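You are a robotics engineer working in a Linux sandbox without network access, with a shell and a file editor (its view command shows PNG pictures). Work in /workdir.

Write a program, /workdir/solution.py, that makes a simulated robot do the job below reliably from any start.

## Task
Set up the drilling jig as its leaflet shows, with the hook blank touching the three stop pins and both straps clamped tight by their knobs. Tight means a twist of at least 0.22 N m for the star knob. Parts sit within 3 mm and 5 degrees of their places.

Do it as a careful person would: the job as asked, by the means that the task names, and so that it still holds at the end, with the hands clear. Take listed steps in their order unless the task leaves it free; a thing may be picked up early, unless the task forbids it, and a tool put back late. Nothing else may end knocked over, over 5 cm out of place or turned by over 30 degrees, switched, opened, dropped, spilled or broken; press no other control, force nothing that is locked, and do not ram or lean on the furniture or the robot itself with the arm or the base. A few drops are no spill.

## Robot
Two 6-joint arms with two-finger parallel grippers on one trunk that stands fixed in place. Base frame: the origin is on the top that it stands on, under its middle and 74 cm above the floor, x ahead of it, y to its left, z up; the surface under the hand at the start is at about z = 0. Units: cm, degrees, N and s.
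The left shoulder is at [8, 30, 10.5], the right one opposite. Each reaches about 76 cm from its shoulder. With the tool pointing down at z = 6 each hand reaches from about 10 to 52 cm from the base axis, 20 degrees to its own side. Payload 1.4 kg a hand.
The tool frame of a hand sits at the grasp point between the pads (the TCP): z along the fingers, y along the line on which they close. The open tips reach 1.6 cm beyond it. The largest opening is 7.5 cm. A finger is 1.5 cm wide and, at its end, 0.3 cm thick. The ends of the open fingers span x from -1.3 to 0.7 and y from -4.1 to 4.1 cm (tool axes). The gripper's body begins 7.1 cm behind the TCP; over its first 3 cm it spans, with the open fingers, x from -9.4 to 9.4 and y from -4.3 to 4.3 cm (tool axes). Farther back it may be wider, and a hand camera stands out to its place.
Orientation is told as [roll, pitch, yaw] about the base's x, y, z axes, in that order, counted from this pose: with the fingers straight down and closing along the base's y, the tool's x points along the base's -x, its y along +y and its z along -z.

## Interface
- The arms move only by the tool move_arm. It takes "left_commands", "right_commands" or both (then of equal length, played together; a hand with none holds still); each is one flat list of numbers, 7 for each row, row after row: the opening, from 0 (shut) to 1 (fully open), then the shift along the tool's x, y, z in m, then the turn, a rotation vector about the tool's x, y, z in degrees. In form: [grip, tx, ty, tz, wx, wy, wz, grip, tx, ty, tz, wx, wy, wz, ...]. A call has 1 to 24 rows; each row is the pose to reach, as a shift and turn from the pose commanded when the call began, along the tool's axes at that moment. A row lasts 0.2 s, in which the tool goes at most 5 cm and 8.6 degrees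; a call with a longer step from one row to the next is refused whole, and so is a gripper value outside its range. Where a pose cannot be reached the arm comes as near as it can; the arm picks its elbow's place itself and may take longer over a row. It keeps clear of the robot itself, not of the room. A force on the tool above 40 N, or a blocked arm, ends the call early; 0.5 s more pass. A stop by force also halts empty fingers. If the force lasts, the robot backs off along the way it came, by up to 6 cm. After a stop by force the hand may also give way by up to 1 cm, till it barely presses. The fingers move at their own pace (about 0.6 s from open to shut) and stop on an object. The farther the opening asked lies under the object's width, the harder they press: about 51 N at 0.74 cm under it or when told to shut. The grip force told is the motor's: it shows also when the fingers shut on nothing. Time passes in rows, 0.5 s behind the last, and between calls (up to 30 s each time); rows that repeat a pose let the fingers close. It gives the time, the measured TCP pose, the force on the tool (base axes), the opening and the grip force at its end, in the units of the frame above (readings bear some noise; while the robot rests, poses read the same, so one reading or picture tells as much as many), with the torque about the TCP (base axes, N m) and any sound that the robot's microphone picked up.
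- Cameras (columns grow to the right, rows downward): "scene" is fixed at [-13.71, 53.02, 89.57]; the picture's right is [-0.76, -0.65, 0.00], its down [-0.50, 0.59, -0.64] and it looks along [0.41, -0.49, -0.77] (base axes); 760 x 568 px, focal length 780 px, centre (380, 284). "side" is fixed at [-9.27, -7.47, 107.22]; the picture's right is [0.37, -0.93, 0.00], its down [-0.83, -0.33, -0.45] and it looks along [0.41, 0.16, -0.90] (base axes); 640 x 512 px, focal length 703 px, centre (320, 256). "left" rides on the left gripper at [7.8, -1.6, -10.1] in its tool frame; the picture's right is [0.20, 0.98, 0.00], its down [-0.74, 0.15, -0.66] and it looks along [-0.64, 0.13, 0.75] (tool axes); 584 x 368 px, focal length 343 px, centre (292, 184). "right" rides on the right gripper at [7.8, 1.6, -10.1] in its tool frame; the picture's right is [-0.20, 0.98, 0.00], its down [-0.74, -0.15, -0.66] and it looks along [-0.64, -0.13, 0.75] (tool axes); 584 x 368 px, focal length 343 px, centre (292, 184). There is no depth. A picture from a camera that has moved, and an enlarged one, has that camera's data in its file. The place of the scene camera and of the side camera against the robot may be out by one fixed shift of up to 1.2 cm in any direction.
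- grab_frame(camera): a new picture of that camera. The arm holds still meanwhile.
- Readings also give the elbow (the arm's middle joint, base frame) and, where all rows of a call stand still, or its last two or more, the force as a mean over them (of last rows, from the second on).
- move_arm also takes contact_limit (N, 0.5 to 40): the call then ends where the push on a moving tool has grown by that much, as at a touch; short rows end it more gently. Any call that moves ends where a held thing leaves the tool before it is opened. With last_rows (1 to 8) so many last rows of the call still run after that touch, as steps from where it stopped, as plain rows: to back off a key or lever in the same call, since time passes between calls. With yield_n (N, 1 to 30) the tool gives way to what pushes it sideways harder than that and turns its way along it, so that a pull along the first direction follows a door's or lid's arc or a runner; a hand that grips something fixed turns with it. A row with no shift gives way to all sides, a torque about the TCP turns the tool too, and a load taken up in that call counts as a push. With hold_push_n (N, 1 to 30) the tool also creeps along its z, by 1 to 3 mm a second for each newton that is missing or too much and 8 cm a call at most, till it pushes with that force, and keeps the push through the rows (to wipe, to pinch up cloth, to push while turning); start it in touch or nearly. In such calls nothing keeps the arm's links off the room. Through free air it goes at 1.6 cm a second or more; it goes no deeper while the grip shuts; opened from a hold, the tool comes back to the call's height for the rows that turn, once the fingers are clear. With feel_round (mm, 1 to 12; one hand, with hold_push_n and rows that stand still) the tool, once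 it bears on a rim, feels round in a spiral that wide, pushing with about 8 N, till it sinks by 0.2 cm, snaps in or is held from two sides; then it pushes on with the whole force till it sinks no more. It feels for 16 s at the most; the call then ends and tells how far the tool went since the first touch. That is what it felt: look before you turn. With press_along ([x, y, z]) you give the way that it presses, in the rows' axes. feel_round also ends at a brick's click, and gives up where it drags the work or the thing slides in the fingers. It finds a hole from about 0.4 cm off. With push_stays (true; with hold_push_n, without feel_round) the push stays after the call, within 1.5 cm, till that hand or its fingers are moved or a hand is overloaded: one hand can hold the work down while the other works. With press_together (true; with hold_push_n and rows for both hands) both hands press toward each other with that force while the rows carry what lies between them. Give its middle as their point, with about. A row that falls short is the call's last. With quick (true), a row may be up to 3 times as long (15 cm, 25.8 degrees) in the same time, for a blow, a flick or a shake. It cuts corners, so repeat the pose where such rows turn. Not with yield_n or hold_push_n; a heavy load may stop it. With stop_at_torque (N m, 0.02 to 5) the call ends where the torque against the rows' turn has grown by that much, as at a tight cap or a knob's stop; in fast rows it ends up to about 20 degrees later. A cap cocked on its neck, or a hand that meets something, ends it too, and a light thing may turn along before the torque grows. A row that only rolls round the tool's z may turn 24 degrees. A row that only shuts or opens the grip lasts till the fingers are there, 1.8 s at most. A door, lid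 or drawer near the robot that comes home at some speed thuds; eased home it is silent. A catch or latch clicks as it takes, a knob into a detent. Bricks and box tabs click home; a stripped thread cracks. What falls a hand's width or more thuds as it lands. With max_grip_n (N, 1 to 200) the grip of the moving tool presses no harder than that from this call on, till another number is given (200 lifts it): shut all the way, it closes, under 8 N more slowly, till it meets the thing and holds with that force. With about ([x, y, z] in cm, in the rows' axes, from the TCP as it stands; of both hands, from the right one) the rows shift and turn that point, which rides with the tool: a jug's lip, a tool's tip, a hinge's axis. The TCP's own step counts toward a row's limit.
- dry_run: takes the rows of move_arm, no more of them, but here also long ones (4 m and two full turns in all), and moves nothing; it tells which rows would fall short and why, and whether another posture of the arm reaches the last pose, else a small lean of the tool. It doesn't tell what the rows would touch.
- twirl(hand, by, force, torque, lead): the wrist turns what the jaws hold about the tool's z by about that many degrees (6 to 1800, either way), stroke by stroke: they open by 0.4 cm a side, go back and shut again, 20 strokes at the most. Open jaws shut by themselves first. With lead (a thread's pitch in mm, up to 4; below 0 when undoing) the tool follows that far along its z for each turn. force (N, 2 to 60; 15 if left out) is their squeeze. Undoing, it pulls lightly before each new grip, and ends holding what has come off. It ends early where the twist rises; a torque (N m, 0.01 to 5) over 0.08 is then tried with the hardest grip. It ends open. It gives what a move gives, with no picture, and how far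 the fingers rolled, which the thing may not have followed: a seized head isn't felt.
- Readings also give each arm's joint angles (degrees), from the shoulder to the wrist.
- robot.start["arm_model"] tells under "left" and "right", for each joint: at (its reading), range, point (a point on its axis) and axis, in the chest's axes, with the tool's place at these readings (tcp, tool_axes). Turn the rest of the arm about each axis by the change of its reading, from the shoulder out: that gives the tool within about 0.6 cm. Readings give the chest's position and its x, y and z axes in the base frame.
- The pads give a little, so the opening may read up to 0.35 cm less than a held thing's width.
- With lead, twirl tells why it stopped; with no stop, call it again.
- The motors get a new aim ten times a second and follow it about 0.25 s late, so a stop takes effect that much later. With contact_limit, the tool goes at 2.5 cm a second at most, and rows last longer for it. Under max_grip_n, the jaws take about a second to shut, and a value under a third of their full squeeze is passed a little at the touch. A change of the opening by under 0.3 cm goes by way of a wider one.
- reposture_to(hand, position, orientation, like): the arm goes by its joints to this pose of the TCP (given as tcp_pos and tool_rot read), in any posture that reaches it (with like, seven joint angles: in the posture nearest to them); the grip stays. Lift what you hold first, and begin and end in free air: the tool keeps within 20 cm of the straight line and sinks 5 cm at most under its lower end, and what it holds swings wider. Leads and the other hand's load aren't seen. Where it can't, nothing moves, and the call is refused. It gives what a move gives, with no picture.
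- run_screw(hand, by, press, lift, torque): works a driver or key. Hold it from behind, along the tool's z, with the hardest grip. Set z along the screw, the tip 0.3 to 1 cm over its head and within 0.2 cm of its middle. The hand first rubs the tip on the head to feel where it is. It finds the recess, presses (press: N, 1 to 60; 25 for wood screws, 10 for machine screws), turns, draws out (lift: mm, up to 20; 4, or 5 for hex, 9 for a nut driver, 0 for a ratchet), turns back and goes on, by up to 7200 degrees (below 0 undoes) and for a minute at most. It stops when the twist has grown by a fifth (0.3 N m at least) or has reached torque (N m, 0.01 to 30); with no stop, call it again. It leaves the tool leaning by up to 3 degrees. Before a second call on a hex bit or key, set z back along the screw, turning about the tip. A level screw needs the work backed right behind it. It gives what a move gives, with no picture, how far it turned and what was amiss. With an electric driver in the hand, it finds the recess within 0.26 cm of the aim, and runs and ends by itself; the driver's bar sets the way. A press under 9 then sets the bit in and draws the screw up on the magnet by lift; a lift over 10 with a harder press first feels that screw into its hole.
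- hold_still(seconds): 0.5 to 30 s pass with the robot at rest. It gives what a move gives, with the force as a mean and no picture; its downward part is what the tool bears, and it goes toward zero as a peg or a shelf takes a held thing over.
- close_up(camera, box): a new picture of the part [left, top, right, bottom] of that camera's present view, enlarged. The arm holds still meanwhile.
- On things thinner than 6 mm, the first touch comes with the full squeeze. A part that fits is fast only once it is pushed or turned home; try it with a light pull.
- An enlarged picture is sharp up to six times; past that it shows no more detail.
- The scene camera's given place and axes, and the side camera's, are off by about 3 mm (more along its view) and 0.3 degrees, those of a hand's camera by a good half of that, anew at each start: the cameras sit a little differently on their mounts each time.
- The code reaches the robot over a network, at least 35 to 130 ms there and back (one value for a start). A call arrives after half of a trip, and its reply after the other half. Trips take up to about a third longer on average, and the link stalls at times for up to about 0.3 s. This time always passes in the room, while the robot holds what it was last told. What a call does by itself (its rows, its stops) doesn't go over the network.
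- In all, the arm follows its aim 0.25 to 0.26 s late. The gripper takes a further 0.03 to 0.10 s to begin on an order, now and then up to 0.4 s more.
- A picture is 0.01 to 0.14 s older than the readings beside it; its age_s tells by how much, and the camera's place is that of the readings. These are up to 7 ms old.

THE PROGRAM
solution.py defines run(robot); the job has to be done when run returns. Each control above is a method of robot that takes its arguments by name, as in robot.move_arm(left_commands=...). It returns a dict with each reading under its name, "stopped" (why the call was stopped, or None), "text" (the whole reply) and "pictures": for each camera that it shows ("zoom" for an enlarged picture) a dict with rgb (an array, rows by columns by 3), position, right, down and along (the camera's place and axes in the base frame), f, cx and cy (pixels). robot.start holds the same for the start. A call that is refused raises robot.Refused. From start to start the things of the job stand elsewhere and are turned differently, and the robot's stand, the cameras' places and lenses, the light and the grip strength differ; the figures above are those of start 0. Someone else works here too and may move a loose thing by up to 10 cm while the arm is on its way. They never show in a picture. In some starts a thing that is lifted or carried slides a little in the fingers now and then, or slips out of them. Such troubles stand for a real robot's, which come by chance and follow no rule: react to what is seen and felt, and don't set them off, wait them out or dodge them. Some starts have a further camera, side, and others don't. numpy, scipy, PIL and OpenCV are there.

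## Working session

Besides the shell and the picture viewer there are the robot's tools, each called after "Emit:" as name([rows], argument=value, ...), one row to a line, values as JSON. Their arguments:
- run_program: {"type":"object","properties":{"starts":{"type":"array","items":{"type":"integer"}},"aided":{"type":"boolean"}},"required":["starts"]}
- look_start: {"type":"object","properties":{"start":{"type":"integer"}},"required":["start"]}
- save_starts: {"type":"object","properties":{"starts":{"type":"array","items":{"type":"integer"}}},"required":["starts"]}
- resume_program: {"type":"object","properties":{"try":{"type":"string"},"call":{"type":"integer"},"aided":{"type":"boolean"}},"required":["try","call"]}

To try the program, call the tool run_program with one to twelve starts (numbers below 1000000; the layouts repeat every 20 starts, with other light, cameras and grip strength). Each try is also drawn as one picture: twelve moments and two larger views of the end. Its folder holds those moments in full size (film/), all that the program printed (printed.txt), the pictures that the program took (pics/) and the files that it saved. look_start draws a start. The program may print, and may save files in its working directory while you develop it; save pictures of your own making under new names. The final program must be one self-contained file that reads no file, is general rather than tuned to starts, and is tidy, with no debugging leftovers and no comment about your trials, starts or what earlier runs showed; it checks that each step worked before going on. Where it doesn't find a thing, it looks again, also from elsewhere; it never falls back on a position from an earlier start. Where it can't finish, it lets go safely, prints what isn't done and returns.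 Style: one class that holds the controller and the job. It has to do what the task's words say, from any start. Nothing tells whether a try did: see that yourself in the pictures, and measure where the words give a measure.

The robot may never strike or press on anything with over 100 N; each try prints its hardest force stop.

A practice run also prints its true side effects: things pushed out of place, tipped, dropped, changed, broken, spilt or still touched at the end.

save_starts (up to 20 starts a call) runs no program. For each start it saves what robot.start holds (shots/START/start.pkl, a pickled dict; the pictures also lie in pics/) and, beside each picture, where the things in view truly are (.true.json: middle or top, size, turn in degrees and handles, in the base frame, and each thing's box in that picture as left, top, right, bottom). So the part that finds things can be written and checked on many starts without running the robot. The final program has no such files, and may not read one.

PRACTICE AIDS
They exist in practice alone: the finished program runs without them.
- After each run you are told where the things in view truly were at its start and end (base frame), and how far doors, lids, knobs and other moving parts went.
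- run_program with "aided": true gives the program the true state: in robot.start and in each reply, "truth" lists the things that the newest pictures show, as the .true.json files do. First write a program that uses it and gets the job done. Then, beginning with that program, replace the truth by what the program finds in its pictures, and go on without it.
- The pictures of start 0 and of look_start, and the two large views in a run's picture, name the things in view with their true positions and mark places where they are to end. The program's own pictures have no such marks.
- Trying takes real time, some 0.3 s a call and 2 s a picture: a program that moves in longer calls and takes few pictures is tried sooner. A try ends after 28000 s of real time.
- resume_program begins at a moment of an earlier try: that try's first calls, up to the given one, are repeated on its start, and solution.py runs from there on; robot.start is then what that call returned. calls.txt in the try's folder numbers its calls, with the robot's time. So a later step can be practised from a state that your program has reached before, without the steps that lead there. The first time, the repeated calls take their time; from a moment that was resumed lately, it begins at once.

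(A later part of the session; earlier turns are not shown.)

```bash
cd /workdir && cut -c1-230 runs/010_start1/trace.txt | head -90
```

```text
1|1|0s board scene 0.72 [33.55 13.42] -0.07
2|2|0s board side 0.76 [34.11 14.00] -0.05
4|4|0s    look l sure 0.90/477 c3 d [-0.69 0.04 0.05 -2.07 1.43 -3.72] 1.1s
6|6|0s    look r sure 0.83/85 c3 d [-0.96 -0.12 0.24 2.36 1.66 -3.83] 0.3s
7|7|0s    register scene 0.73
8|8|0s      confirm blank 0.92 (was 0.92) [33.91 40.51 1.18] tilt 0 true[33.86 40.50] y-87 t0 z1.2
8|8|0s    find scene blank 0.92
9|9|0s      confirm block 0.90 (was 0.75) [49.47 -18.51 1.17] tilt 0 true[49.46 -18.40] y-58 t0 z1.2
9|9|0s    find scene block 0.90
9|9|0s    find scene block None
10|10|0s      confirm large bush 0.79 (was 0.84) [41.04 -26.89 1.20] tilt 0 true[41.06 -26.80] y-176 t0 z1.2
11|11|0s      confirm large bush 0.32 (was 0.66) [17.37 -8.73 -0.00] tilt 0 true[41.06 -26.80] y-176 t0 z1.2
12|12|0s      confirm large bush 0.34 (was 0.62) [13.59 -3.88 0.00] tilt 0 true[41.06 -26.80] y-176 t0 z1.2
12|12|0s    find scene large bush 0.79
13|13|0s      confirm small bush 0.89 (was 0.75) [21.25 6.55 1.20] tilt 0 true[21.26 6.60] y155 t0 z1.2
13|13|0s    find scene small bush 0.89
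14|14|0s    register side 0.77
15|15|0s      confirm block 0.88 (was 0.87) [16.91 -4.31 0.02] tilt 10 true[16.66 -4.50] y40 t9 z0.0
15|15|0s    find side block 0.88
15|15|0s == pin
15|15|0s   plan pin left lean 0 final cost 0.1 [25.38 43.51 1.20] 0.2s
17|15|34s    raised 1.5
18|16|34s    look l sure 0.65/508 c15 d [-0.15 -0.38 -0.06 -1.06 0.20 -0.19] pin 0.39/26 [-0.57 -0.29 -0.00 0.02 -0.09 -0.00] 0.1s
18|16|34s >> Trouble: the pin is not where it was.
22|17|38s    look l sure 0.88/426 c14 d [-0.09 -0.38 0.07 0.06 0.18 0.00] 0.1s
23|18|38s      confirm pin 0.68 (was 0.72) [25.41 43.56 1.20] tilt 0 true[25.36 43.50] y-90 t0 z1.2
24|19|38s      confirm pin 0.69 (was 0.72) [25.41 43.56 1.20] tilt 0 true[25.36 43.50] y-90 t0 z1.2
25|20|38s      confirm pin 0.69 (was 0.69) [41.37 33.88 1.70] tilt 90 true[25.36 32.50] y-90 t0 z1.2
25|20|38s    find left pin 0.69
25|20|38s   plan pin left lean 0 final cost 0.2 [25.37 32.51 1.20] 0.3s
27|21|43s    look l sure 0.81/792 c6 d [-0.07 0.04 -0.02 0.34 -0.13 0.30] pin 0.70/29 [-0.01 -0.00 0.00 0.06 0.00 -0.00] 0.1s
29|22|45s    look l sure 0.81/730 c1 d [0.01 0.02 0.02 0.05 -0.14 0.07] pin 0.77/38 [-0.00 0.01 0.00 0.04 -0.01 -0.00] 0.1s
34|23|50s    look l sure 0.82/735 c3 d [0.05 -0.07 -0.04 0.07 -0.15 -0.17] 0.2s
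34|23|50s    held pin 0.82 d [0.04 0.00 0.01 -0.01 0.18 -0.00] w 0.86 true[25.46 32.50] y-90 t0 z3.7 [25.41 32.47 3.66]
36|24|54s    look l sure 0.82/820 c8 d [0.22 0.28 0.19 0.06 -0.21 0.27] 0.1s
36|24|54s    held pin 0.66 d [0.00 -0.01 0.00 0.08 0.00 0.00] w 0.86 true[26.16 10.40] y-134 t0 z4.3 [26.07 10.41 4.27]
37|24|57s      peck aim [0.00 0.00 1.15] at [0.18 -0.13 1.12 -0.05 -0.43 0.09] F [ 1.3 -1.7  5.5]
38|24|59s      peck aim [-0.11 0.08 1.13] at [-0.04 0.11 1.16 0.36 -0.25 -0.01] F [ 4.9 -3.   6.6]
39|24|61s      peck aim [-0.09 0.01 1.15] at [-0.03 -0.02 0.83 -0.21 -0.29 -0.02] F [1.2 0.1 1.3]
41|24|64s      lowered pin [0.00 -0.03 -0.05 -0.14 -0.21 0.08] F [ 0.  -0.5  1.5]
44|25|66s    look l sure 0.79/805 c1 d [-0.01 -0.03 0.01 0.01 0.05 -0.01] pin 0.56/32 [0.01 0.02 -0.02 0.40 -0.17 -0.00] 0.1s
44|25|66s RESULT pin l0l0 pecks 3 [0.01 0.02 -0.04] tilt 0.4 0.56 true[25.86 10.00] y-135 t0 z1.6
44|25|66s == pin
44|25|66s   plan pin left lean 0 final cost 0.1 [25.37 38.01 1.20] 0.2s
46|26|72s    look l sure 0.85/471 c5 d [-0.00 -0.13 0.05 0.03 0.04 -0.11] pin 0.71/30 [0.02 -0.00 0.00 0.09 0.05 -0.00] 0.1s
48|27|74s    look l sure 0.82/372 c1 d [-0.04 -0.02 -0.00 0.02 0.08 0.04] pin 0.80/38 [-0.00 -0.01 0.00 0.00 -0.01 -0.00] 0.1s
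52|28|77s    look l sure 0.86/428 c1 d [0.01 0.02 -0.00 0.01 0.00 0.16] 0.1s
52|28|77s    held pin 0.77 d [0.07 -0.01 0.03 0.11 0.24 0.00] w 0.87 true[25.36 38.00] y-90 t1 z3.7 [25.38 38.00 3.67]
54|29|81s    look l sure 0.79/1010 c5 d [0.02 0.15 0.04 -0.01 0.01 0.12] 0.1s
54|29|81s    held pin 0.76 d [0.00 -0.01 0.00 0.09 0.00 0.00] w 0.86 true[25.96 18.00] y-135 t1 z4.3 [25.90 18.01 4.26]
55|29|84s      peck aim [0.00 0.00 1.15] at [0.18 -0.06 1.13 -0.05 -0.29 0.18] F [0.6 0.5 4.5]
56|29|86s      peck aim [-0.11 0.04 1.14] at [-0.01 -0.02 0.79 -0.10 -0.16 0.18] F [1.2 0.3 0.4]
58|29|88s      lowered pin [-0.02 -0.04 -0.04 -0.05 -0.06 0.07] F [1.4 0.5 3.6]
61|30|91s    look l sure 0.79/966 c1 d [-0.03 0.04 -0.01 0.02 0.01 0.01] pin 0.65/32 [0.00 0.01 -0.04 0.03 0.03 0.00] 0.1s
61|30|91s RESULT pin l0 pecks 2 [0.00 0.01 -0.06] tilt 0.0 0.65 true[25.86 18.00] y-135 t0 z1.6
61|30|91s == pin
61|30|91s >> Trouble: no hand can take the pin to its place.
63|30|95s >> Trouble: no hand can take the pin to its place.
65|30|99s >> Trouble: no hand can take the pin to its place.
65|30|99s >> Trouble: no hand can take the pin to its place.
65|30|99s >> Trouble: no hand can take the pin to its place.
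65|30|99s >> Trouble: no hand can take the pin to its place.
65|30|99s >> Trouble: no hand can take the pin to its place.
65|30|99s >> Cannot go on: the pin will not go to its place.
66|30|108s >> Not done: stop pins in their holes; blank against the pins; template over the front pins; bushes in the template; heel blocks on their pegs; straps over the studs; knobs tight.
```

View /workdir/runs/010_start1/film.png

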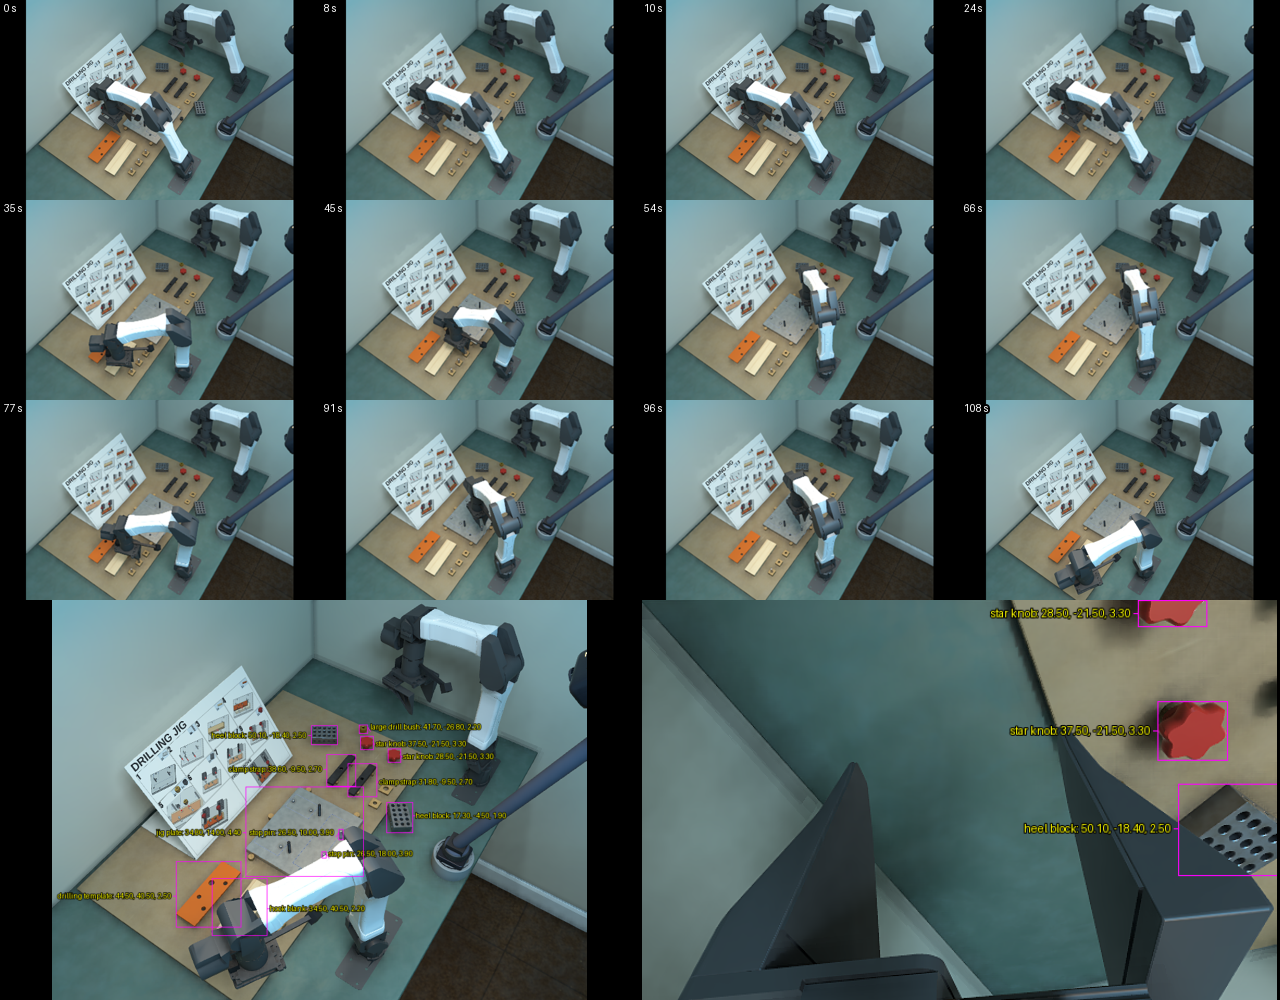

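```bash
cd /workdir; ls; wc -l src/*.py devlog.py; cat mk.sh; cat src/a_geom.py
```

```text
__pycache__
base.py
bundle.py
dev.py
devlog.py
devtruth.py
exp1.py
exp2.py
exp3.py
exp4.py
kin0.py
lay.py
mk.sh
mock.py
mont.py
old
ov.py
ovz.py
pics
runs
shots
solution.py
src
start0
sub.py
t1.py
t10.py
t11.py
t12.py
t13.py
t2.py
t3.py
t4.py
t5.py
t6.py
t7.py
t8.py
t9.py
tmp
   290 src/a_geom.py
   206 src/b_see.py
   128 src/c_arm.py
   373 src/d_job.py
   109 src/e_plan.py
   236 src/e_scene.py
   164 src/f_handle.py
   259 src/g_steps.py
   100 devlog.py
  1865 total
#!/bin/bash
cat src/*.py "$@" > solution.py; python3 -m py_compile solution.py
"""Sets up the drilling jig as its leaflet shows (lengths in cm, angles in degrees)."""
from types import SimpleNamespace as Record

import cv2
import numpy as np
from scipy.spatial import ConvexHull
from scipy.spatial.transform import Rotation

X, Y, Z = np.eye(3)
BALL = np.vstack([np.eye(3), -np.eye(3), np.array(np.meshgrid(*[(-0.58, 0.58)] * 3)).reshape(3, -1).T])


# ---------------------------------------------------------------- poses

def turn(vector):
    return Rotation.from_rotvec(vector, degrees=True).as_matrix()


def turn_vector(matrix):
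    return Rotation.from_matrix(matrix[:3, :3]).as_rotvec(degrees=True)


def pose(position=(0, 0, 0), matrix=np.eye(3)):
    out = np.eye(4)
    out[:3, :3], out[:3, 3] = matrix, position
    return out


def flat_pose(x, y, z, yaw=0.0):
    return pose((x, y, z), turn(Z * yaw))


def inverse(frame):
    return pose(-frame[:3, :3].T @ frame[:3, 3], frame[:3, :3].T)


def carry(frame, points):
    return np.asarray(points, float) @ frame[:3, :3].T + frame[:3, 3]


def nudged(frame, step):
    """The frame shifted by step[:3] and turned about its own origin by step[3:]."""
    return pose(frame[:3, 3] + step[:3], turn(step[3:]) @ frame[:3, :3])


def step_between(start, end):
    return np.r_[end[:3, 3] - start[:3, 3], turn_vector(end[:3, :3] @ start[:3, :3].T)]


def step_carrier(lever):
    """The matrix that tells a body's small step at one point from its step at another, lever before it."""
    return np.block([[np.eye(3), np.radians(np.cross(np.eye(3), lever)).T], [np.zeros((3, 3)), np.eye(3)]])


def lifted(frame, height):
    return pose(frame[:3, 3] + Z * height, frame[:3, :3])


def unit(vector):
    return vector / np.linalg.norm(vector, axis=-1, keepdims=True)


def yaw_of(frame):
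    return np.degrees(np.arctan2(frame[1, 0], frame[0, 0]))


def tilt_of(frame):
    return np.degrees(np.arccos(np.clip(frame[2, 2], -1, 1)))


def wrapped(angle, period=360.0):
    return (angle + period / 2) % period - period / 2


# ---------------------------------------------------------------- shapes
# A shape is a set of convex solids, which hide things and are in the way, and of edges to look for.

def new_shape(spacing):
    return Record(spacing=spacing, solids=[], corners=[], rounds=[], points=np.zeros((0, 3)),
                  steps=np.zeros((0, 3)), painted=np.zeros(0, bool), weights=np.zeros(0), clarity=1.0)


def add_edge(shape, corners, weight=1.0, painted=False, spacing=None):
    corners = np.asarray(corners, float)
    for a, b in zip(corners[:-1], corners[1:]):
        count = max(1, round(np.linalg.norm(b - a) / (spacing or shape.spacing)))
        share = (np.arange(count)[:, None] + 0.5) / count
        shape.points = np.vstack([shape.points, a + share * (b - a)])
        shape.steps = np.vstack([shape.steps, np.tile((b - a) / count, (count, 1))])
        shape.painted = np.r_[shape.painted, np.full(count, painted)]
        shape.weights = np.r_[shape.weights, np.full(count, weight)]


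def rectangle(x, y, length, width, z):
    signs = np.array([(-1, -1), (1, -1), (1, 1), (-1, 1), (-1, -1)])
    return np.c_[(x, y) + signs * (length / 2, width / 2), np.full(5, z)]


def circle(x, y, radius, z, count=16):
    angle = np.linspace(0, 2 * np.pi, count + 1)
    return np.c_[x + radius * np.cos(angle), y + radius * np.sin(angle), np.full(count + 1, z)]


def add_ring(shape, x, y, radius, z, weight=1.0, count=16):
    add_edge(shape, circle(x, y, radius / np.cos(np.pi / count), z, count), weight, spacing=9)


def add_solid(shape, corners):
    hull = ConvexHull(corners)
    shape.solids.append(np.unique(hull.equations.round(6), axis=0))
    shape.corners.append(np.asarray(corners, float)[hull.vertices])


def add_box(shape, x, y, length, width, bottom, top, weight=1.0, foot=0.4, spacing=None):
    low, high = rectangle(x, y, length, width, bottom), rectangle(x, y, length, width, top)
    add_solid(shape, np.vstack([low[:4], high[:4]]))
    if weight:
        add_edge(shape, high, weight, spacing=spacing)
        add_edge(shape, low, weight * foot, spacing=spacing)
        for a, b in zip(low[:4], high[:4]):
            add_edge(shape, [a, b], weight * 0.6)


def add_cylinder(shape, x, y, radius, bottom, top, weight=1.0, foot=0.4, bevel=0.0):
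    add_solid(shape, np.vstack([circle(x, y, radius - bevel / 2, z, 12)[:-1]
                                for z in (bottom + bevel / 2, top - bevel / 2)]))
    add_ring(shape, x, y, radius - bevel / 2, top - bevel / 3, weight)
    if foot:
        add_ring(shape, x, y, radius - bevel / 2, bottom + bevel / 3, weight * foot)
    shape.rounds.append((x, y, radius, bottom + bevel, top - bevel, weight))


def edges_of(shape, eye):
    """Edge samples of a shape, with the outlines of its round parts as seen from eye (its own frame)."""
    points, steps, weights = [shape.points], [shape.steps], [shape.weights]
    for x, y, radius, bottom, top, weight in shape.rounds:
        away = np.hypot(eye[0] - x, eye[1] - y)
        if away < radius * 1.2:
            continue
        count = max(1, round((top - bottom) / 0.2))
        heights = bottom + (np.arange(count) + 0.5) / count * (top - bottom)
        for side in (-1, 1):
            angle = np.arctan2(eye[1] - y, eye[0] - x) + side * np.arccos(radius / away)
            points.append(np.c_[np.full(count, x + radius * np.cos(angle)),
                                np.full(count, y + radius * np.sin(angle)), heights])
            steps.append(np.tile(Z * (top - bottom) / count, (count, 1)))
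            weights.append(np.full(count, weight))
    points = np.vstack(points)
    painted = np.r_[shape.painted, np.zeros(len(points) - len(shape.painted), bool)]
    return points, np.vstack(steps), painted, np.concatenate(weights)


def hidden_by(shape, frame, eye, points, margin=-0.02):
    """Which of the points the shape, standing at frame, hides from eye."""
    back = inverse(frame)
    eye, rays = carry(back, eye), (points - eye) @ frame[:3, :3]
    hidden = np.zeros(len(points), bool)
    for planes in shape.solids:
        gap = margin - (planes[:, :3] @ eye + planes[:, 3])
        rate = rays @ planes[:, :3].T
        rate[np.abs(rate) < 1e-9] = 1e-9
        cut = gap / rate
        enters = np.where(rate < 0, cut, 0).max(axis=1)
        leaves = np.where(rate > 0, cut, 1).min(axis=1)
        hidden |= np.maximum(enters, 0) < np.minimum(leaves, 1)
    return hidden


def clearance(shape, frame, points):
    """About how far each point lies outside the shape (below zero: inside)."""
    local = carry(inverse(frame), points)
    return np.min([(local @ planes[:, :3].T + planes[:, 3]).max(axis=1) for planes in shape.solids], axis=0)


# The board and the plate are told from the point on the table under the plate's middle.
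BOARD_TOP, HOLE_BOTTOM, PLATE_TOP, BLANK_TOP, BLOCK_TOP, KNOB_SEAT, STUD_TOP = 1.2, 1.6, 2.78, 4.7, 5.33, 6.33, 7.5
PIN_HOLES = [(-8.25, -4.0), (-8.25, 4.0), (-4.99, 9.55)]
STUDS = [(0.15, -6.82), (0.15, 6.82)]
BLOCK_X, BLANK_X, TEMPLATE_X = 5.77, -4.99, -6.56
TEMPLATE_PIN_HOLES = [(-1.69, -4.0), (-1.69, 4.0)]
BUSH_HOLES = {"small bush": (1.2, 2.25, 0.51), "large bush": (1.2, -2.25, 0.71)}
PIN_RESTS = [(-8.76, 18.5), (-8.76, 24.0), (-8.76, 29.5)]
STRAP_RESTS = [(-2.95, -23.5), (3.85, -23.5)]
KNOB_RESTS = [(-6.25, -35.5), (2.75, -35.5)]
TEMPLATE_REST = (9.75, 26.5)


def board_shape():
    shape = new_shape(0.3)
    add_box(shape, 12.25, 0, 52, 86, 0, BOARD_TOP, 0.5, spacing=0.7)
    for x, y in [(-7.76, 12.87), (-7.76, -12.87), (7.76, 12.87), (7.76, -12.87), (-11.13, 0), (11.13, 0)]:
        add_cylinder(shape, x, y, 0.76, BOARD_TOP, 2.2, 0.6, 0)
    for x, y in PIN_RESTS:
        add_box(shape, x, y, 2.66, 2.66, BOARD_TOP, 2.5, 0.6)
    for y, size, radius in [(-19, 2.66, 0.55), (-25, 3.06, 0.75)]:
        add_box(shape, -9.75, y, size, size, BOARD_TOP, 1.92, 0.6)
        add_ring(shape, -9.75, y, radius, 1.92, 0.6)
    for x, y in STRAP_RESTS:
        for side in (-4, 4):
            add_box(shape, x, y + side, 3.4, 0.8, BOARD_TOP, 2.2, 0)
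    for x, y in KNOB_RESTS:
        add_cylinder(shape, x, y, 0.9, BOARD_TOP, 2.0, 0.3, 0)
    add_solid(shape, [(x, y, z) for x, z in [(18.8, 1.2), (34, 27.7), (38, 1.2)] for y in (-21, 21)])
    return shape


def plate_shape():
    shape = new_shape(0.3)
    add_box(shape, 0, 0, 20.5, 24, BOARD_TOP, PLATE_TOP - 0.07, 0.8, 0.3)
    add_edge(shape, rectangle(BLANK_X, 0, 5.42, 17.94, PLATE_TOP), 1.5, painted=True)
    for x, y in PIN_HOLES:
        add_ring(shape, x, y, 0.537, PLATE_TOP - 0.07)
    for x, y in STUDS:
        add_edge(shape, rectangle(BLOCK_X, y, 7.56, 5.02, PLATE_TOP), 1.5, painted=True)
        add_cylinder(shape, x, y, 0.375, PLATE_TOP, STUD_TOP, 1.5, 0.5, 0.06)
        for side in (-2.86, 2.86):
            add_cylinder(shape, BLOCK_X + side, y, 0.42, PLATE_TOP, 3.45, 0.15, 0, 0.15)
    return shape


def part_shapes():
    """The parts, each told from the middle of its underside."""
    shapes = {kind: new_shape(0.25) for kind in
              ("pin", "blank", "template", "small bush", "large bush", "block", "strap", "knob")}
    add_cylinder(shapes["pin"], 0, 0, 0.5, 0, 4.5, foot=1, bevel=0.12)
    add_box(shapes["blank"], 0, 0, 5.5, 18, 0, 1.87)
    add_box(shapes["template"], 0, 0, 5.8, 17, 0.02, 0.56, foot=0.7)
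    for x, y, radius in [(*hole, 0.525) for hole in TEMPLATE_PIN_HOLES] + list(BUSH_HOLES.values()):
        add_ring(shapes["template"], x, y, radius, 0.56, 1.5, 20)
    for kind, head, shank, bore in [("small bush", 0.88, 0.49, 0.27), ("large bush", 1.13, 0.69, 0.43)]:
        add_cylinder(shapes[kind], 0, 0, shank, 0, 0.6, 0.5, 1)
        add_cylinder(shapes[kind], 0, 0, head, 0.6, 1.9, foot=0.8, bevel=0.06)
        add_ring(shapes[kind], 0, 0, bore, 1.9)
    add_box(shapes["block"], 0, 0, 7.62, 5.08, 0, 2.51)
    for x in np.arange(-2, 3) * 1.43:
        for y in (-1.55, 0, 1.55):
            add_ring(shapes["block"], x, y, 0.465, 2.51, 0.8, 10)
    add_box(shapes["strap"], 0, 0, 11.95, 2.13, 0.09, 0.92, foot=0.8)
    add_ring(shapes["strap"], 0, 0, 0.48, 1)
    add_cylinder(shapes["knob"], 0, 0, 1.03, 0, 1.3, 0.7, 1)
    add_solid(shapes["knob"], np.vstack([circle(0, 0, 1.5, z, 12)[:-1] for z in (1.33, 2.38)]))
    angle = np.linspace(0, 2 * np.pi, 61)
    radius = 1.71 + 0.23 * np.cos(6 * angle)
    add_edge(shapes["knob"], np.c_[radius * np.cos(angle), radius * np.sin(angle), np.full(61, 2.40)], 1)
    add_edge(shapes["knob"], np.c_[radius * np.cos(angle), radius * np.sin(angle), np.full(61, 1.30)], 0.7)
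    shapes["knob"].clarity = 0.68
    return shapes


def top_of(shape):
    return np.vstack(shape.corners)[:, 2].max()


def finger_shape(side):
    """One finger in the tool's frame, with its inner face at y = 0."""
    shape = new_shape(0.25)
    levels = [(1.56, 0.59, -0.71, 0.26), (-1.31, 0.73, -2.72, 0.66), (-5.0, 0.9, -5.32, 2.0), (-6.0, 0.9, -9.4, 2.4),
              (-9.0, 0.9, -9.4, 2.4)]
    for pair in zip(levels[:-1], levels[1:]):
        add_solid(shape, [(x, side * y, z) for z, near, far, thick in pair for x in (near, far) for y in (0, thick)])
    outer = [(near, side * thick, z) for z, near, far, thick in levels[2::-1]]
    add_edge(shape, outer + [(0.59, 0, 1.56), (-0.71, 0, 1.56), (-4.4, 0, -3.69)])
    return shape


def palm_shape(camera_side):
    """The gripper's body and the camera's housing, in the tool's frame."""
    shape = new_shape(1)
    add_box(shape, -4.25, 0, 10.3, 8.6, -10.1, -6.7, 0)
    add_box(shape, 8.9, 1.6 * camera_side, 3.4, 3.4, -12.8, -8.6, 0)
    return shape


def room_shape():
    """The table, and the room that the arms keep within, told from the board."""
    shape = new_shape(1)
    add_box(shape, 0, 0, 200, 300, -20, 0, 0)
    add_box(shape, 59.5, 0, 40, 300, 0, 100, 0)
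    add_box(shape, 0, -80.5, 200, 40, 0, 100, 0)
    return shape


def skin_of(corners, spacing):
    """Points all over the surface of a convex solid."""
    points = []
    for a, b, c in corners[ConvexHull(corners).simplices]:
        count = int(max(np.linalg.norm(b - a), np.linalg.norm(c - a), np.linalg.norm(c - b)) / spacing * 1.5) + 1
        points += [a + (b - a) * i / count + (c - a) * j / count for i in range(count + 1) for j in range(count + 1 - i)]
    points = np.array(points)
    return np.vstack([corners, points[np.unique(np.round(points / spacing), axis=0, return_index=True)[1]]])
```

```bash
cd /workdir; cat src/b_see.py src/c_arm.py
```

```text
# ---------------------------------------------------------------- pictures

def view_of(picture):
    """A picture made ready for edge fitting; its frame is the camera's (x right, y down, z along)."""
    rgb = np.asarray(picture["rgb"])[..., :3].astype(np.float32)
    level = np.log(rgb + 0.25 * rgb.mean())
    grey = level.mean(axis=2, keepdims=True)
    tones = np.concatenate([grey, 1.2 * (level - grey)], axis=2)
    axes = np.array([picture[name] for name in ("right", "down", "along")], float).T
    return Record(rgb=rgb, tones=cv2.GaussianBlur(tones, (0, 0), 0.7), f=picture["f"],
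                  centre=np.array([picture["cx"], picture["cy"]]) - 0.5, size=np.array(rgb.shape[1::-1]),
                  frame=pose(picture["position"], Rotation.from_matrix(axes).as_matrix()),
                  blinds=[], maps={}, mask=1.0)


def project(view, points, frame=None):
    frame = view.frame if frame is None else frame
    local = (points - frame[:3, 3]) @ frame[:3, :3]
    return view.centre + view.f * local[..., :2] / np.maximum(local[..., 2:], 0.5)


def in_picture(view, pixels, border=3):
    return ((pixels > border) & (pixels < view.size - 1 - border)).all(axis=-1)


def sampled(image, pixels):
    grid = pixels.reshape(len(pixels), -1, 2).astype(np.float32)
    values = cv2.remap(image, grid[..., 0], grid[..., 1], cv2.INTER_LINEAR, borderMode=cv2.BORDER_REPLICATE)
    return values.reshape(pixels.shape[:-1] + image.shape[2:])


def in_sight(view, points, things, whole=False):
    """Which points the picture shows, given the things and (unless whole) its border and the robot's own parts."""
    seen = (whole | in_picture(view, project(view, points))) & ((points - view.frame[:3, 3]) @ view.frame[:3, 2] > 2)
    for shape, frame, margin in view.blinds * (not whole) + [(thing.shape, thing.frame, -0.02) for thing in things]:
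        index = np.flatnonzero(seen)
        if len(index):
            seen[index] = ~hidden_by(shape, frame, view.frame[:3, 3], points[index], margin)
    return seen


def visible_edges(view, targets, things, whole=False):
    """The edge samples of the targets that the view shows, thinned to one in about three pixels."""
    rows = []
    for number, thing in enumerate(targets):
        points, steps, painted, weights = edges_of(thing.shape, carry(inverse(thing.frame), view.frame[:3, 3]))
        rows.append((points, carry(thing.frame, points), steps @ thing.frame[:3, :3].T, painted, weights,
                     np.full(len(points), number)))
    local, points, steps, painted, weights, owner = (np.concatenate(column) for column in zip(*rows))
    along = project(view, points + steps / 2) - project(view, points - steps / 2)
    length = np.linalg.norm(along, axis=1) + 1e-9
    keep = np.diff(np.floor(np.cumsum(np.minimum(length, 3)) / 3 + 1e-6), prepend=0) > 0
    keep[keep] = in_sight(view, points[keep], things, whole)
    along = along[keep] / length[keep, None]
    return Record(local=local[keep], points=points[keep], steps=steps[keep], owner=owner[keep],
                  painted=painted[keep], weights=weights[keep] * np.clip(length[keep] / 4, 0.75, 1.5),
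                  pixels=project(view, points[keep]), along=along, normals=along[:, ::-1] * (-1, 1))


def edge_candidates(view, edges, reach):
    """Offsets (pixels) and strengths (0 to 1) of the edges found across each sample."""
    offsets = np.arange(-reach - 2, reach + 3)
    line = edges.pixels[:, None] + offsets[None, :, None] * edges.normals[:, None]
    profile = sum(sampled(view.tones, line + shift * edges.along[:, None]) for shift in (-1.5, 0, 1.5)) / 3
    step = np.linalg.norm(profile[:, 2:] - profile[:, :-2], axis=2) / 2
    red = profile[..., 0] + profile[..., 1]
    padded = np.pad(red, ((0, 0), (1, 1)), mode="edge")
    groove = np.maximum(np.minimum(padded[:, :-4], padded[:, 4:]) - red[:, 1:-1], 0) / 1.5
    response = np.where(edges.painted[:, None], groove, step)
    left, middle, right = response[:, :-2], response[:, 1:-1], response[:, 2:]
    peak = (middle >= left) & (middle > right)
    shift = np.where(peak, 0.5 * (left - right) / np.minimum(left - 2 * middle + right, -1e-9), 0)
    return offsets[2:-2] + shift, peak * middle ** 2 / (middle ** 2 + 0.035 ** 2)


def spread(shift, turn_by):
    """The information matrix of a pose known to within these shifts and turns."""
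    return np.diag(1 / np.r_[np.broadcast_to(shift, 3), np.broadcast_to(turn_by, 3)].astype(float) ** 2)


def fit(view, targets, things, priors, camera=None, widths=(5, 2.5, 1.2, 0.8)):
    """Moves the camera and the targets till the models' edges lie on the picture's.

    priors maps a target's number to (frame, information); camera is (pivot frame, frame it is
    expected at, information). Returns the support found for each target and the poses' covariance.
    """
    free = list(priors)
    size = 6 * (len(free) + 1)
    pivot = camera[0] if camera else view.frame
    for width in widths:
        edges = visible_edges(view, targets, things)
        if not len(edges.points):
            return Record(share=np.zeros(len(targets)), amount=np.zeros(len(targets)), total=0.0,
                          pivot=pivot, covariance=np.eye(size) * 9, cost=0.0)
        offsets, strengths = edge_candidates(view, edges, int(2.5 * width + 1.5))
        local = (edges.points - view.frame[:3, 3]) @ view.frame[:3, :3]
        slope = np.c_[edges.normals, -(edges.normals * local[:, :2]).sum(axis=1) / local[:, 2]]
        slope = (slope * view.f / local[:, 2:]) @ view.frame[:3, :3].T

        def leverage(origin):
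            return np.c_[slope, np.radians(np.cross(edges.points - origin, slope))]

        jacobian, information, pull = np.zeros((len(slope), size)), np.zeros((size, size)), np.zeros(size)
        information[:6, :6] = camera[2] if camera else spread(1e-4, 1e-4)
        if camera:
            jacobian[:, :6], pull[:6] = -leverage(pivot[:3, 3]), step_between(pivot, camera[1])
        for slot, number in enumerate(free, 1):
            span = slice(6 * slot, 6 * slot + 6)
            jacobian[:, span] = leverage(targets[number].frame[:3, 3]) * (edges.owner == number)[:, None]
            information[span, span] = priors[number][1]
            pull[span] = step_between(targets[number].frame, priors[number][0])
        change = np.zeros(size)
        for _ in range(8):
            miss = offsets - (jacobian @ change)[:, None]
            belief = strengths ** 2 * np.exp(-0.5 * (miss / width) ** 2)
            total = belief.sum(axis=1)
            aim = (belief * offsets).sum(axis=1) / (total + 1e-9)
            weight = edges.weights * total / (total + 0.15) / (2 * max(width, 1.0) ** 2)
            normal = jacobian.T @ (jacobian * weight[:, None]) + information
            change = np.linalg.solve(normal, jacobian.T @ (weight * aim) + information @ pull)
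        if camera:
            shift = nudged(pivot, change[:6]) @ inverse(pivot)
            pivot, view.frame = shift @ pivot, shift @ view.frame
            view.blinds = [(shape, shift @ frame, margin) for shape, frame, margin in view.blinds]
        for slot, number in enumerate(free, 1):
            targets[number].frame = nudged(targets[number].frame, change[6 * slot:6 * slot + 6])
    miss = offsets - (jacobian @ change)[:, None]
    found = (strengths * np.exp(-0.5 * (miss / 1.0) ** 2)).max(axis=1) * edges.weights
    amount = np.bincount(edges.owner, edges.weights, len(targets))
    expected = amount * [target.shape.clarity for target in targets] + 1e-9
    return Record(share=np.bincount(edges.owner, found, len(targets)) / expected, amount=amount,
                  total=found.sum() / edges.weights.sum(), pivot=pivot, covariance=np.linalg.inv(normal),
                  cost=float((change - pull) @ information @ (change - pull)))


def direction_maps(view, blur):
    """For eight directions, how clearly an edge of that direction passes near each pixel."""
    if blur not in view.maps:
        across, down = (cv2.Sobel(view.tones, cv2.CV_32F, *order, ksize=3) / 8 for order in ((1, 0), (0, 1)))
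        xx, yy, xy = ((a * b).sum(axis=2) for a, b in ((across, across), (down, down), (across, down)))
        angle = 0.5 * np.arctan2(2 * xy, xx - yy)
        clear = view.mask * (xx + yy) / (xx + yy + 0.035 ** 2)
        maps = []
        for normal in np.arange(8) * np.pi / 8:
            agree = np.cos(angle - normal) ** 2
            maps.append(cv2.GaussianBlur(clear * (agree ** 4 - 0.27), (0, 0), blur))
        view.maps[blur] = np.pad(np.array(maps, np.float32), ((0, 0), (1, 1), (1, 1)))
    return view.maps[blur]


def edge_scores(view, edges, pixels, blur, chosen=slice(None)):
    """How well the chosen samples match the picture's edges at each row of pixels."""
    maps, weights = direction_maps(view, blur), edges.weights[chosen]
    bins = np.round(np.arctan2(edges.normals[chosen, 1], edges.normals[chosen, 0]) / (np.pi / 8)).astype(int) % 8
    places = np.clip((pixels + 1.5).astype(int), 0, view.size + 1)
    return maps[bins[None], places[..., 1], places[..., 0]] @ weights / weights.sum()


def grid_of(reach, spacing):
    marks = np.arange(-int(reach / spacing), int(reach / spacing) + 1) * spacing
    return np.stack(np.meshgrid(marks, marks), axis=-1).reshape(-1, 2)


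def camera_guesses(view, things, reach):
    """The likeliest frames of a camera whose picture may be shifted by up to reach pixels."""
    edges, shifts, guesses = visible_edges(view, things, things), grid_of(reach, 3), []
    if len(edges.points) < 20:
        return []
    for roll in np.arange(-(reach // 20), reach // 20 + 1) * 2.0:
        for depth in (-0.8, 0, 0.8) if reach > 30 else (0,):
            frame = view.frame @ pose(Z * depth, turn(Z * roll))
            scores = edge_scores(view, edges, project(view, edges.points, frame) + shifts[:, None], 2.5)
            right, down = shifts[scores.argmax()]
            guesses.append((scores.max(), frame @ pose(matrix=turn(np.degrees([down, -right, 0]) / view.f))))
    return [frame for _, frame in sorted(guesses, key=lambda guess: -guess[0])[:3]]


def scale_at(view, point):
    """Pixels to the centimetre near a point."""
    return view.f / np.linalg.norm(point - view.frame[:3, 3])


def place_scores(view, things, shifts, blur, count):
    """How well the picture shows the things under each shift, judged by about count samples of their edges."""
    edges = visible_edges(view, things, things, whole=True)
    if len(edges.points) < 6:
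        return np.zeros(len(shifts))
    chosen = np.unique(np.linspace(0, len(edges.points) - 1, count).astype(int))
    return edge_scores(view, edges, project(view, edges.points[chosen] + shifts[:, None]), blur, chosen)


def peaks_of(scores, places, apart, count):
    """The numbers of the best scores whose places lie apart."""
    found, scores = [], scores.copy()
    while len(found) < count and len(scores) and scores.max() > 0:
        found.append(scores.argmax())
        scores[np.linalg.norm(places - places[found[-1]], axis=1) < apart] = 0
    return found


def points_at(view, pixels, height):
    """Where the pixels' rays meet a level plane."""
    rays = np.c_[(pixels - view.centre) / view.f, np.ones(len(pixels))] @ view.frame[:3, :3].T
    return view.frame[:3, 3] + rays * (height - view.frame[2, 3]) / np.minimum(rays[:, 2:], -0.05)


# ---------------------------------------------------------------- arms
# A posture is (swing, shoulder, elbow, wrist pitch, wrist yaw, roll), counted alike for both arms.

ARM_FOOT = {"left": np.array([6.0, 30.0, 10.5]), "right": np.array([6.0, -30.0, 10.5])}
UPPER_ARM, FOREARM, ELBOW_BEND = 26.4, np.hypot(24.5, 6.0), np.degrees(np.arctan2(6.0, 24.5))
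WRIST_DROP, TOOL_ASIDE, TOOL_LENGTH = 7.4, 4.4, 16.63
JOINT_LOW, JOINT_HIGH = np.array([-120, -60, 28, -88, -45, -118.0]), np.array([120, 110, 165, 88, 45, 118.0])
FINGERS_DOWN = np.diag([-1.0, 1.0, -1.0])


def cross(a, b):
    return np.array([a[1] * b[2] - a[2] * b[1], a[2] * b[0] - a[0] * b[2], a[0] * b[1] - a[1] * b[0]])


def posture_for(hand, tool):
    """The posture that puts the tool at this pose; out of reach, it breaks a joint's limit."""
    ahead, along = tool[:3, 0], tool[:3, 2]
    wrist = tool[:3, 3] - TOOL_ASIDE * ahead - TOOL_LENGTH * along - ARM_FOOT[hand]
    swing = np.arctan2(wrist[1], wrist[0])
    out, side = np.array([np.cos(swing), np.sin(swing), 0]), np.array([-np.sin(swing), np.cos(swing), 0])
    hinge = unit(cross(along, side))
    knuckle = wrist - WRIST_DROP * cross(side, hinge)
    radius, height = knuckle @ out - 2.0, knuckle[2]
    span = np.clip(np.hypot(radius, height), 2, UPPER_ARM + FOREARM - 1e-6)
    shoulder = np.arctan2(radius, height) - np.arccos((UPPER_ARM ** 2 + span ** 2 - FOREARM ** 2) / (2 * UPPER_ARM * span))
    elbow = np.pi - np.arccos((UPPER_ARM ** 2 + FOREARM ** 2 - span ** 2) / (2 * UPPER_ARM * FOREARM)) + np.radians(ELBOW_BEND)
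    pitch = np.pi + np.arctan2(-hinge[2], hinge @ out) - shoulder - elbow
    roll = np.arctan2(-ahead @ cross(along, hinge), -ahead @ hinge)
    return np.degrees([swing, shoulder, elbow, pitch, np.arcsin(along @ side), roll])


def linkage(hand, posture):
    """The tool's pose, and a point on each joint's axis with that axis, in this posture."""
    swing, shoulder, elbow, pitch, yaw, roll = np.radians(posture)
    out, side = np.array([np.cos(swing), np.sin(swing), 0]), np.array([-np.sin(swing), np.cos(swing), 0])
    slope, dip = shoulder + elbow - np.radians(ELBOW_BEND), shoulder + elbow + pitch - np.pi
    points = [ARM_FOOT[hand], ARM_FOOT[hand] + 2.0 * out]
    points.append(points[1] + UPPER_ARM * (out * np.sin(shoulder) + Z * np.cos(shoulder)))
    points.append(points[2] + FOREARM * (out * np.sin(slope) + Z * np.cos(slope)))
    hinge = out * np.cos(dip) - Z * np.sin(dip)
    drop = cross(side, hinge)
    wrist = points[3] + WRIST_DROP * drop
    along = drop * np.cos(yaw) + side * np.sin(yaw)
    ahead = -hinge * np.cos(roll) - cross(along, hinge) * np.sin(roll)
    tool = pose(wrist + TOOL_ASIDE * ahead + TOOL_LENGTH * along, np.array([ahead, cross(along, ahead), along]).T)
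    return Record(tool=tool, points=np.array(points + [wrist, wrist]), axes=np.array([Z, side, side, side, hinge, along]))


def way_length(hand, start, end):
    """How long the way between two postures is; a turn of 1.9 degrees counts as a centimetre."""
    step, turns = step_between(linkage(hand, start).tool, linkage(hand, end).tool), np.abs(end - start)
    return max(np.linalg.norm(step[:3]), max(np.linalg.norm(step[3:]), turns[5]) / 1.9, turns @ (0.6, 0.3, 0.2, 0.1, 0.1, 0.1))


def slack_of(posture):
    """How many degrees the posture keeps from the nearest joint limit."""
    return min((posture - JOINT_LOW).min(), (JOINT_HIGH - posture).min())


def tool_pose(yaw, lean=0.0):
    """The tool's turn with the fingers down, leaning away from the camera's side."""
    return pose(matrix=turn(Z * yaw) @ turn(-Y * lean) @ FINGERS_DOWN)


def camera_mount(side):
    axes = np.array([(-side * 0.203, 0.979, 0), (-0.7389, -side * 0.153, -0.656), (-0.6425, -side * 0.133, 0.7546)])
    return pose((7.78, side * 1.6, -10.11), Rotation.from_matrix(axes.T).as_matrix())


# What the readings may be out by: joint zeros, the foot's place and tilt, the tool's place and turn,
# the sag of shoulder and elbow, and last the play in each joint.
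ERROR_SIZES = np.array([2.5] * 6 + [1.2, 1.2, 0.8, 0.4, 0.4] + [0.4] * 6 + [1.0] * 2 + [0.15] * 6)


def error_effects(chain):
    """The tool's shift and turn for one unit of each error, as columns."""
    place, axes = chain.tool[:3, 3], chain.tool[:3, :3].T
    joints = np.c_[np.radians(np.cross(chain.axes, place - chain.points)), chain.axes]
    tilts = np.c_[np.radians(np.cross([X, Y], place - chain.points[0])), [X, Y]]
    levers = np.cross(chain.points[4] - chain.points[1:3], -Z) @ chain.axes[1] / 30
    still = np.zeros((3, 3))
    return np.vstack([joints, np.c_[np.eye(3), still], tilts, np.c_[axes, still], np.c_[still, axes],
                      joints[1:3] * levers[:, None], joints]).T


def friction_of(posture):
    """About how far each joint rests behind its aim."""
    return np.array([0.15, 0.12 + 0.0075 * abs(posture[1]), 0.26, 0.22, 0.27, 0.21])


def sag_of(chain, mass, point):
    """About how far each joint gives way to a mass (kg) at a point."""
    torques = (np.cross(point - chain.points, -0.0981 * mass * Z) * chain.axes).sum(axis=1)
    return torques * (0.45, 0.45, 0.45, 1.5, 2.3, 2.3)


def arm_balls(chain):
    """Middles and radii of balls that hold the arm, from its foot to the gripper's body."""
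    foot, shoulder, elbow, knuckle, wrist = chain.points[:5]
    hinge, along = chain.axes[4:]
    crook = elbow + 5 * cross(unit(knuckle - elbow), chain.axes[2])
    links = [(foot - 8 * Z, shoulder, 3, 5.0), (shoulder, elbow, 7, 4.2), (elbow, crook, 2, 6.0), (crook, knuckle, 7, 4.6),
             (wrist + 4.5 * hinge, wrist + 7.2 * hinge, 2, 4.0), (wrist, wrist + 5.5 * along, 3, 3.6)]
    return (np.vstack([np.linspace(a, b, count) for a, b, count, _ in links]),
            np.concatenate([np.full(count, radius) for _, _, count, radius in links]))


def obstacles_of(things):
    """The things' solids, made ready for many questions about distance."""
    planes, boxes = [], []
    for thing in things:
        for solid, corners in zip(thing.shape.solids, thing.shape.corners):
            normals, corners = solid[:, :3] @ thing.frame[:3, :3].T, carry(thing.frame, corners)
            planes.append(np.c_[normals, solid[:, 3] - normals @ thing.frame[:3, 3]])
            boxes.append((corners.min(axis=0), corners.max(axis=0)))
    return Record(planes=planes, low=np.array(boxes)[:, 0], high=np.array(boxes)[:, 1])


def gap_to(obstacles, points, radii=0.0, limit=3.0):
    """About the least distance between the obstacles and balls at these points, up to limit."""
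    reach = limit + np.max(radii)
    near = ((obstacles.low < points.max(axis=0) + reach) & (obstacles.high > points.min(axis=0) - reach)).all(axis=1)
    for index in np.flatnonzero(near):
        planes = obstacles.planes[index]
        limit = min(limit, ((planes[:, :3] @ points.T + planes[:, 3:]).max(axis=0) - radii).min())
    return limit
```

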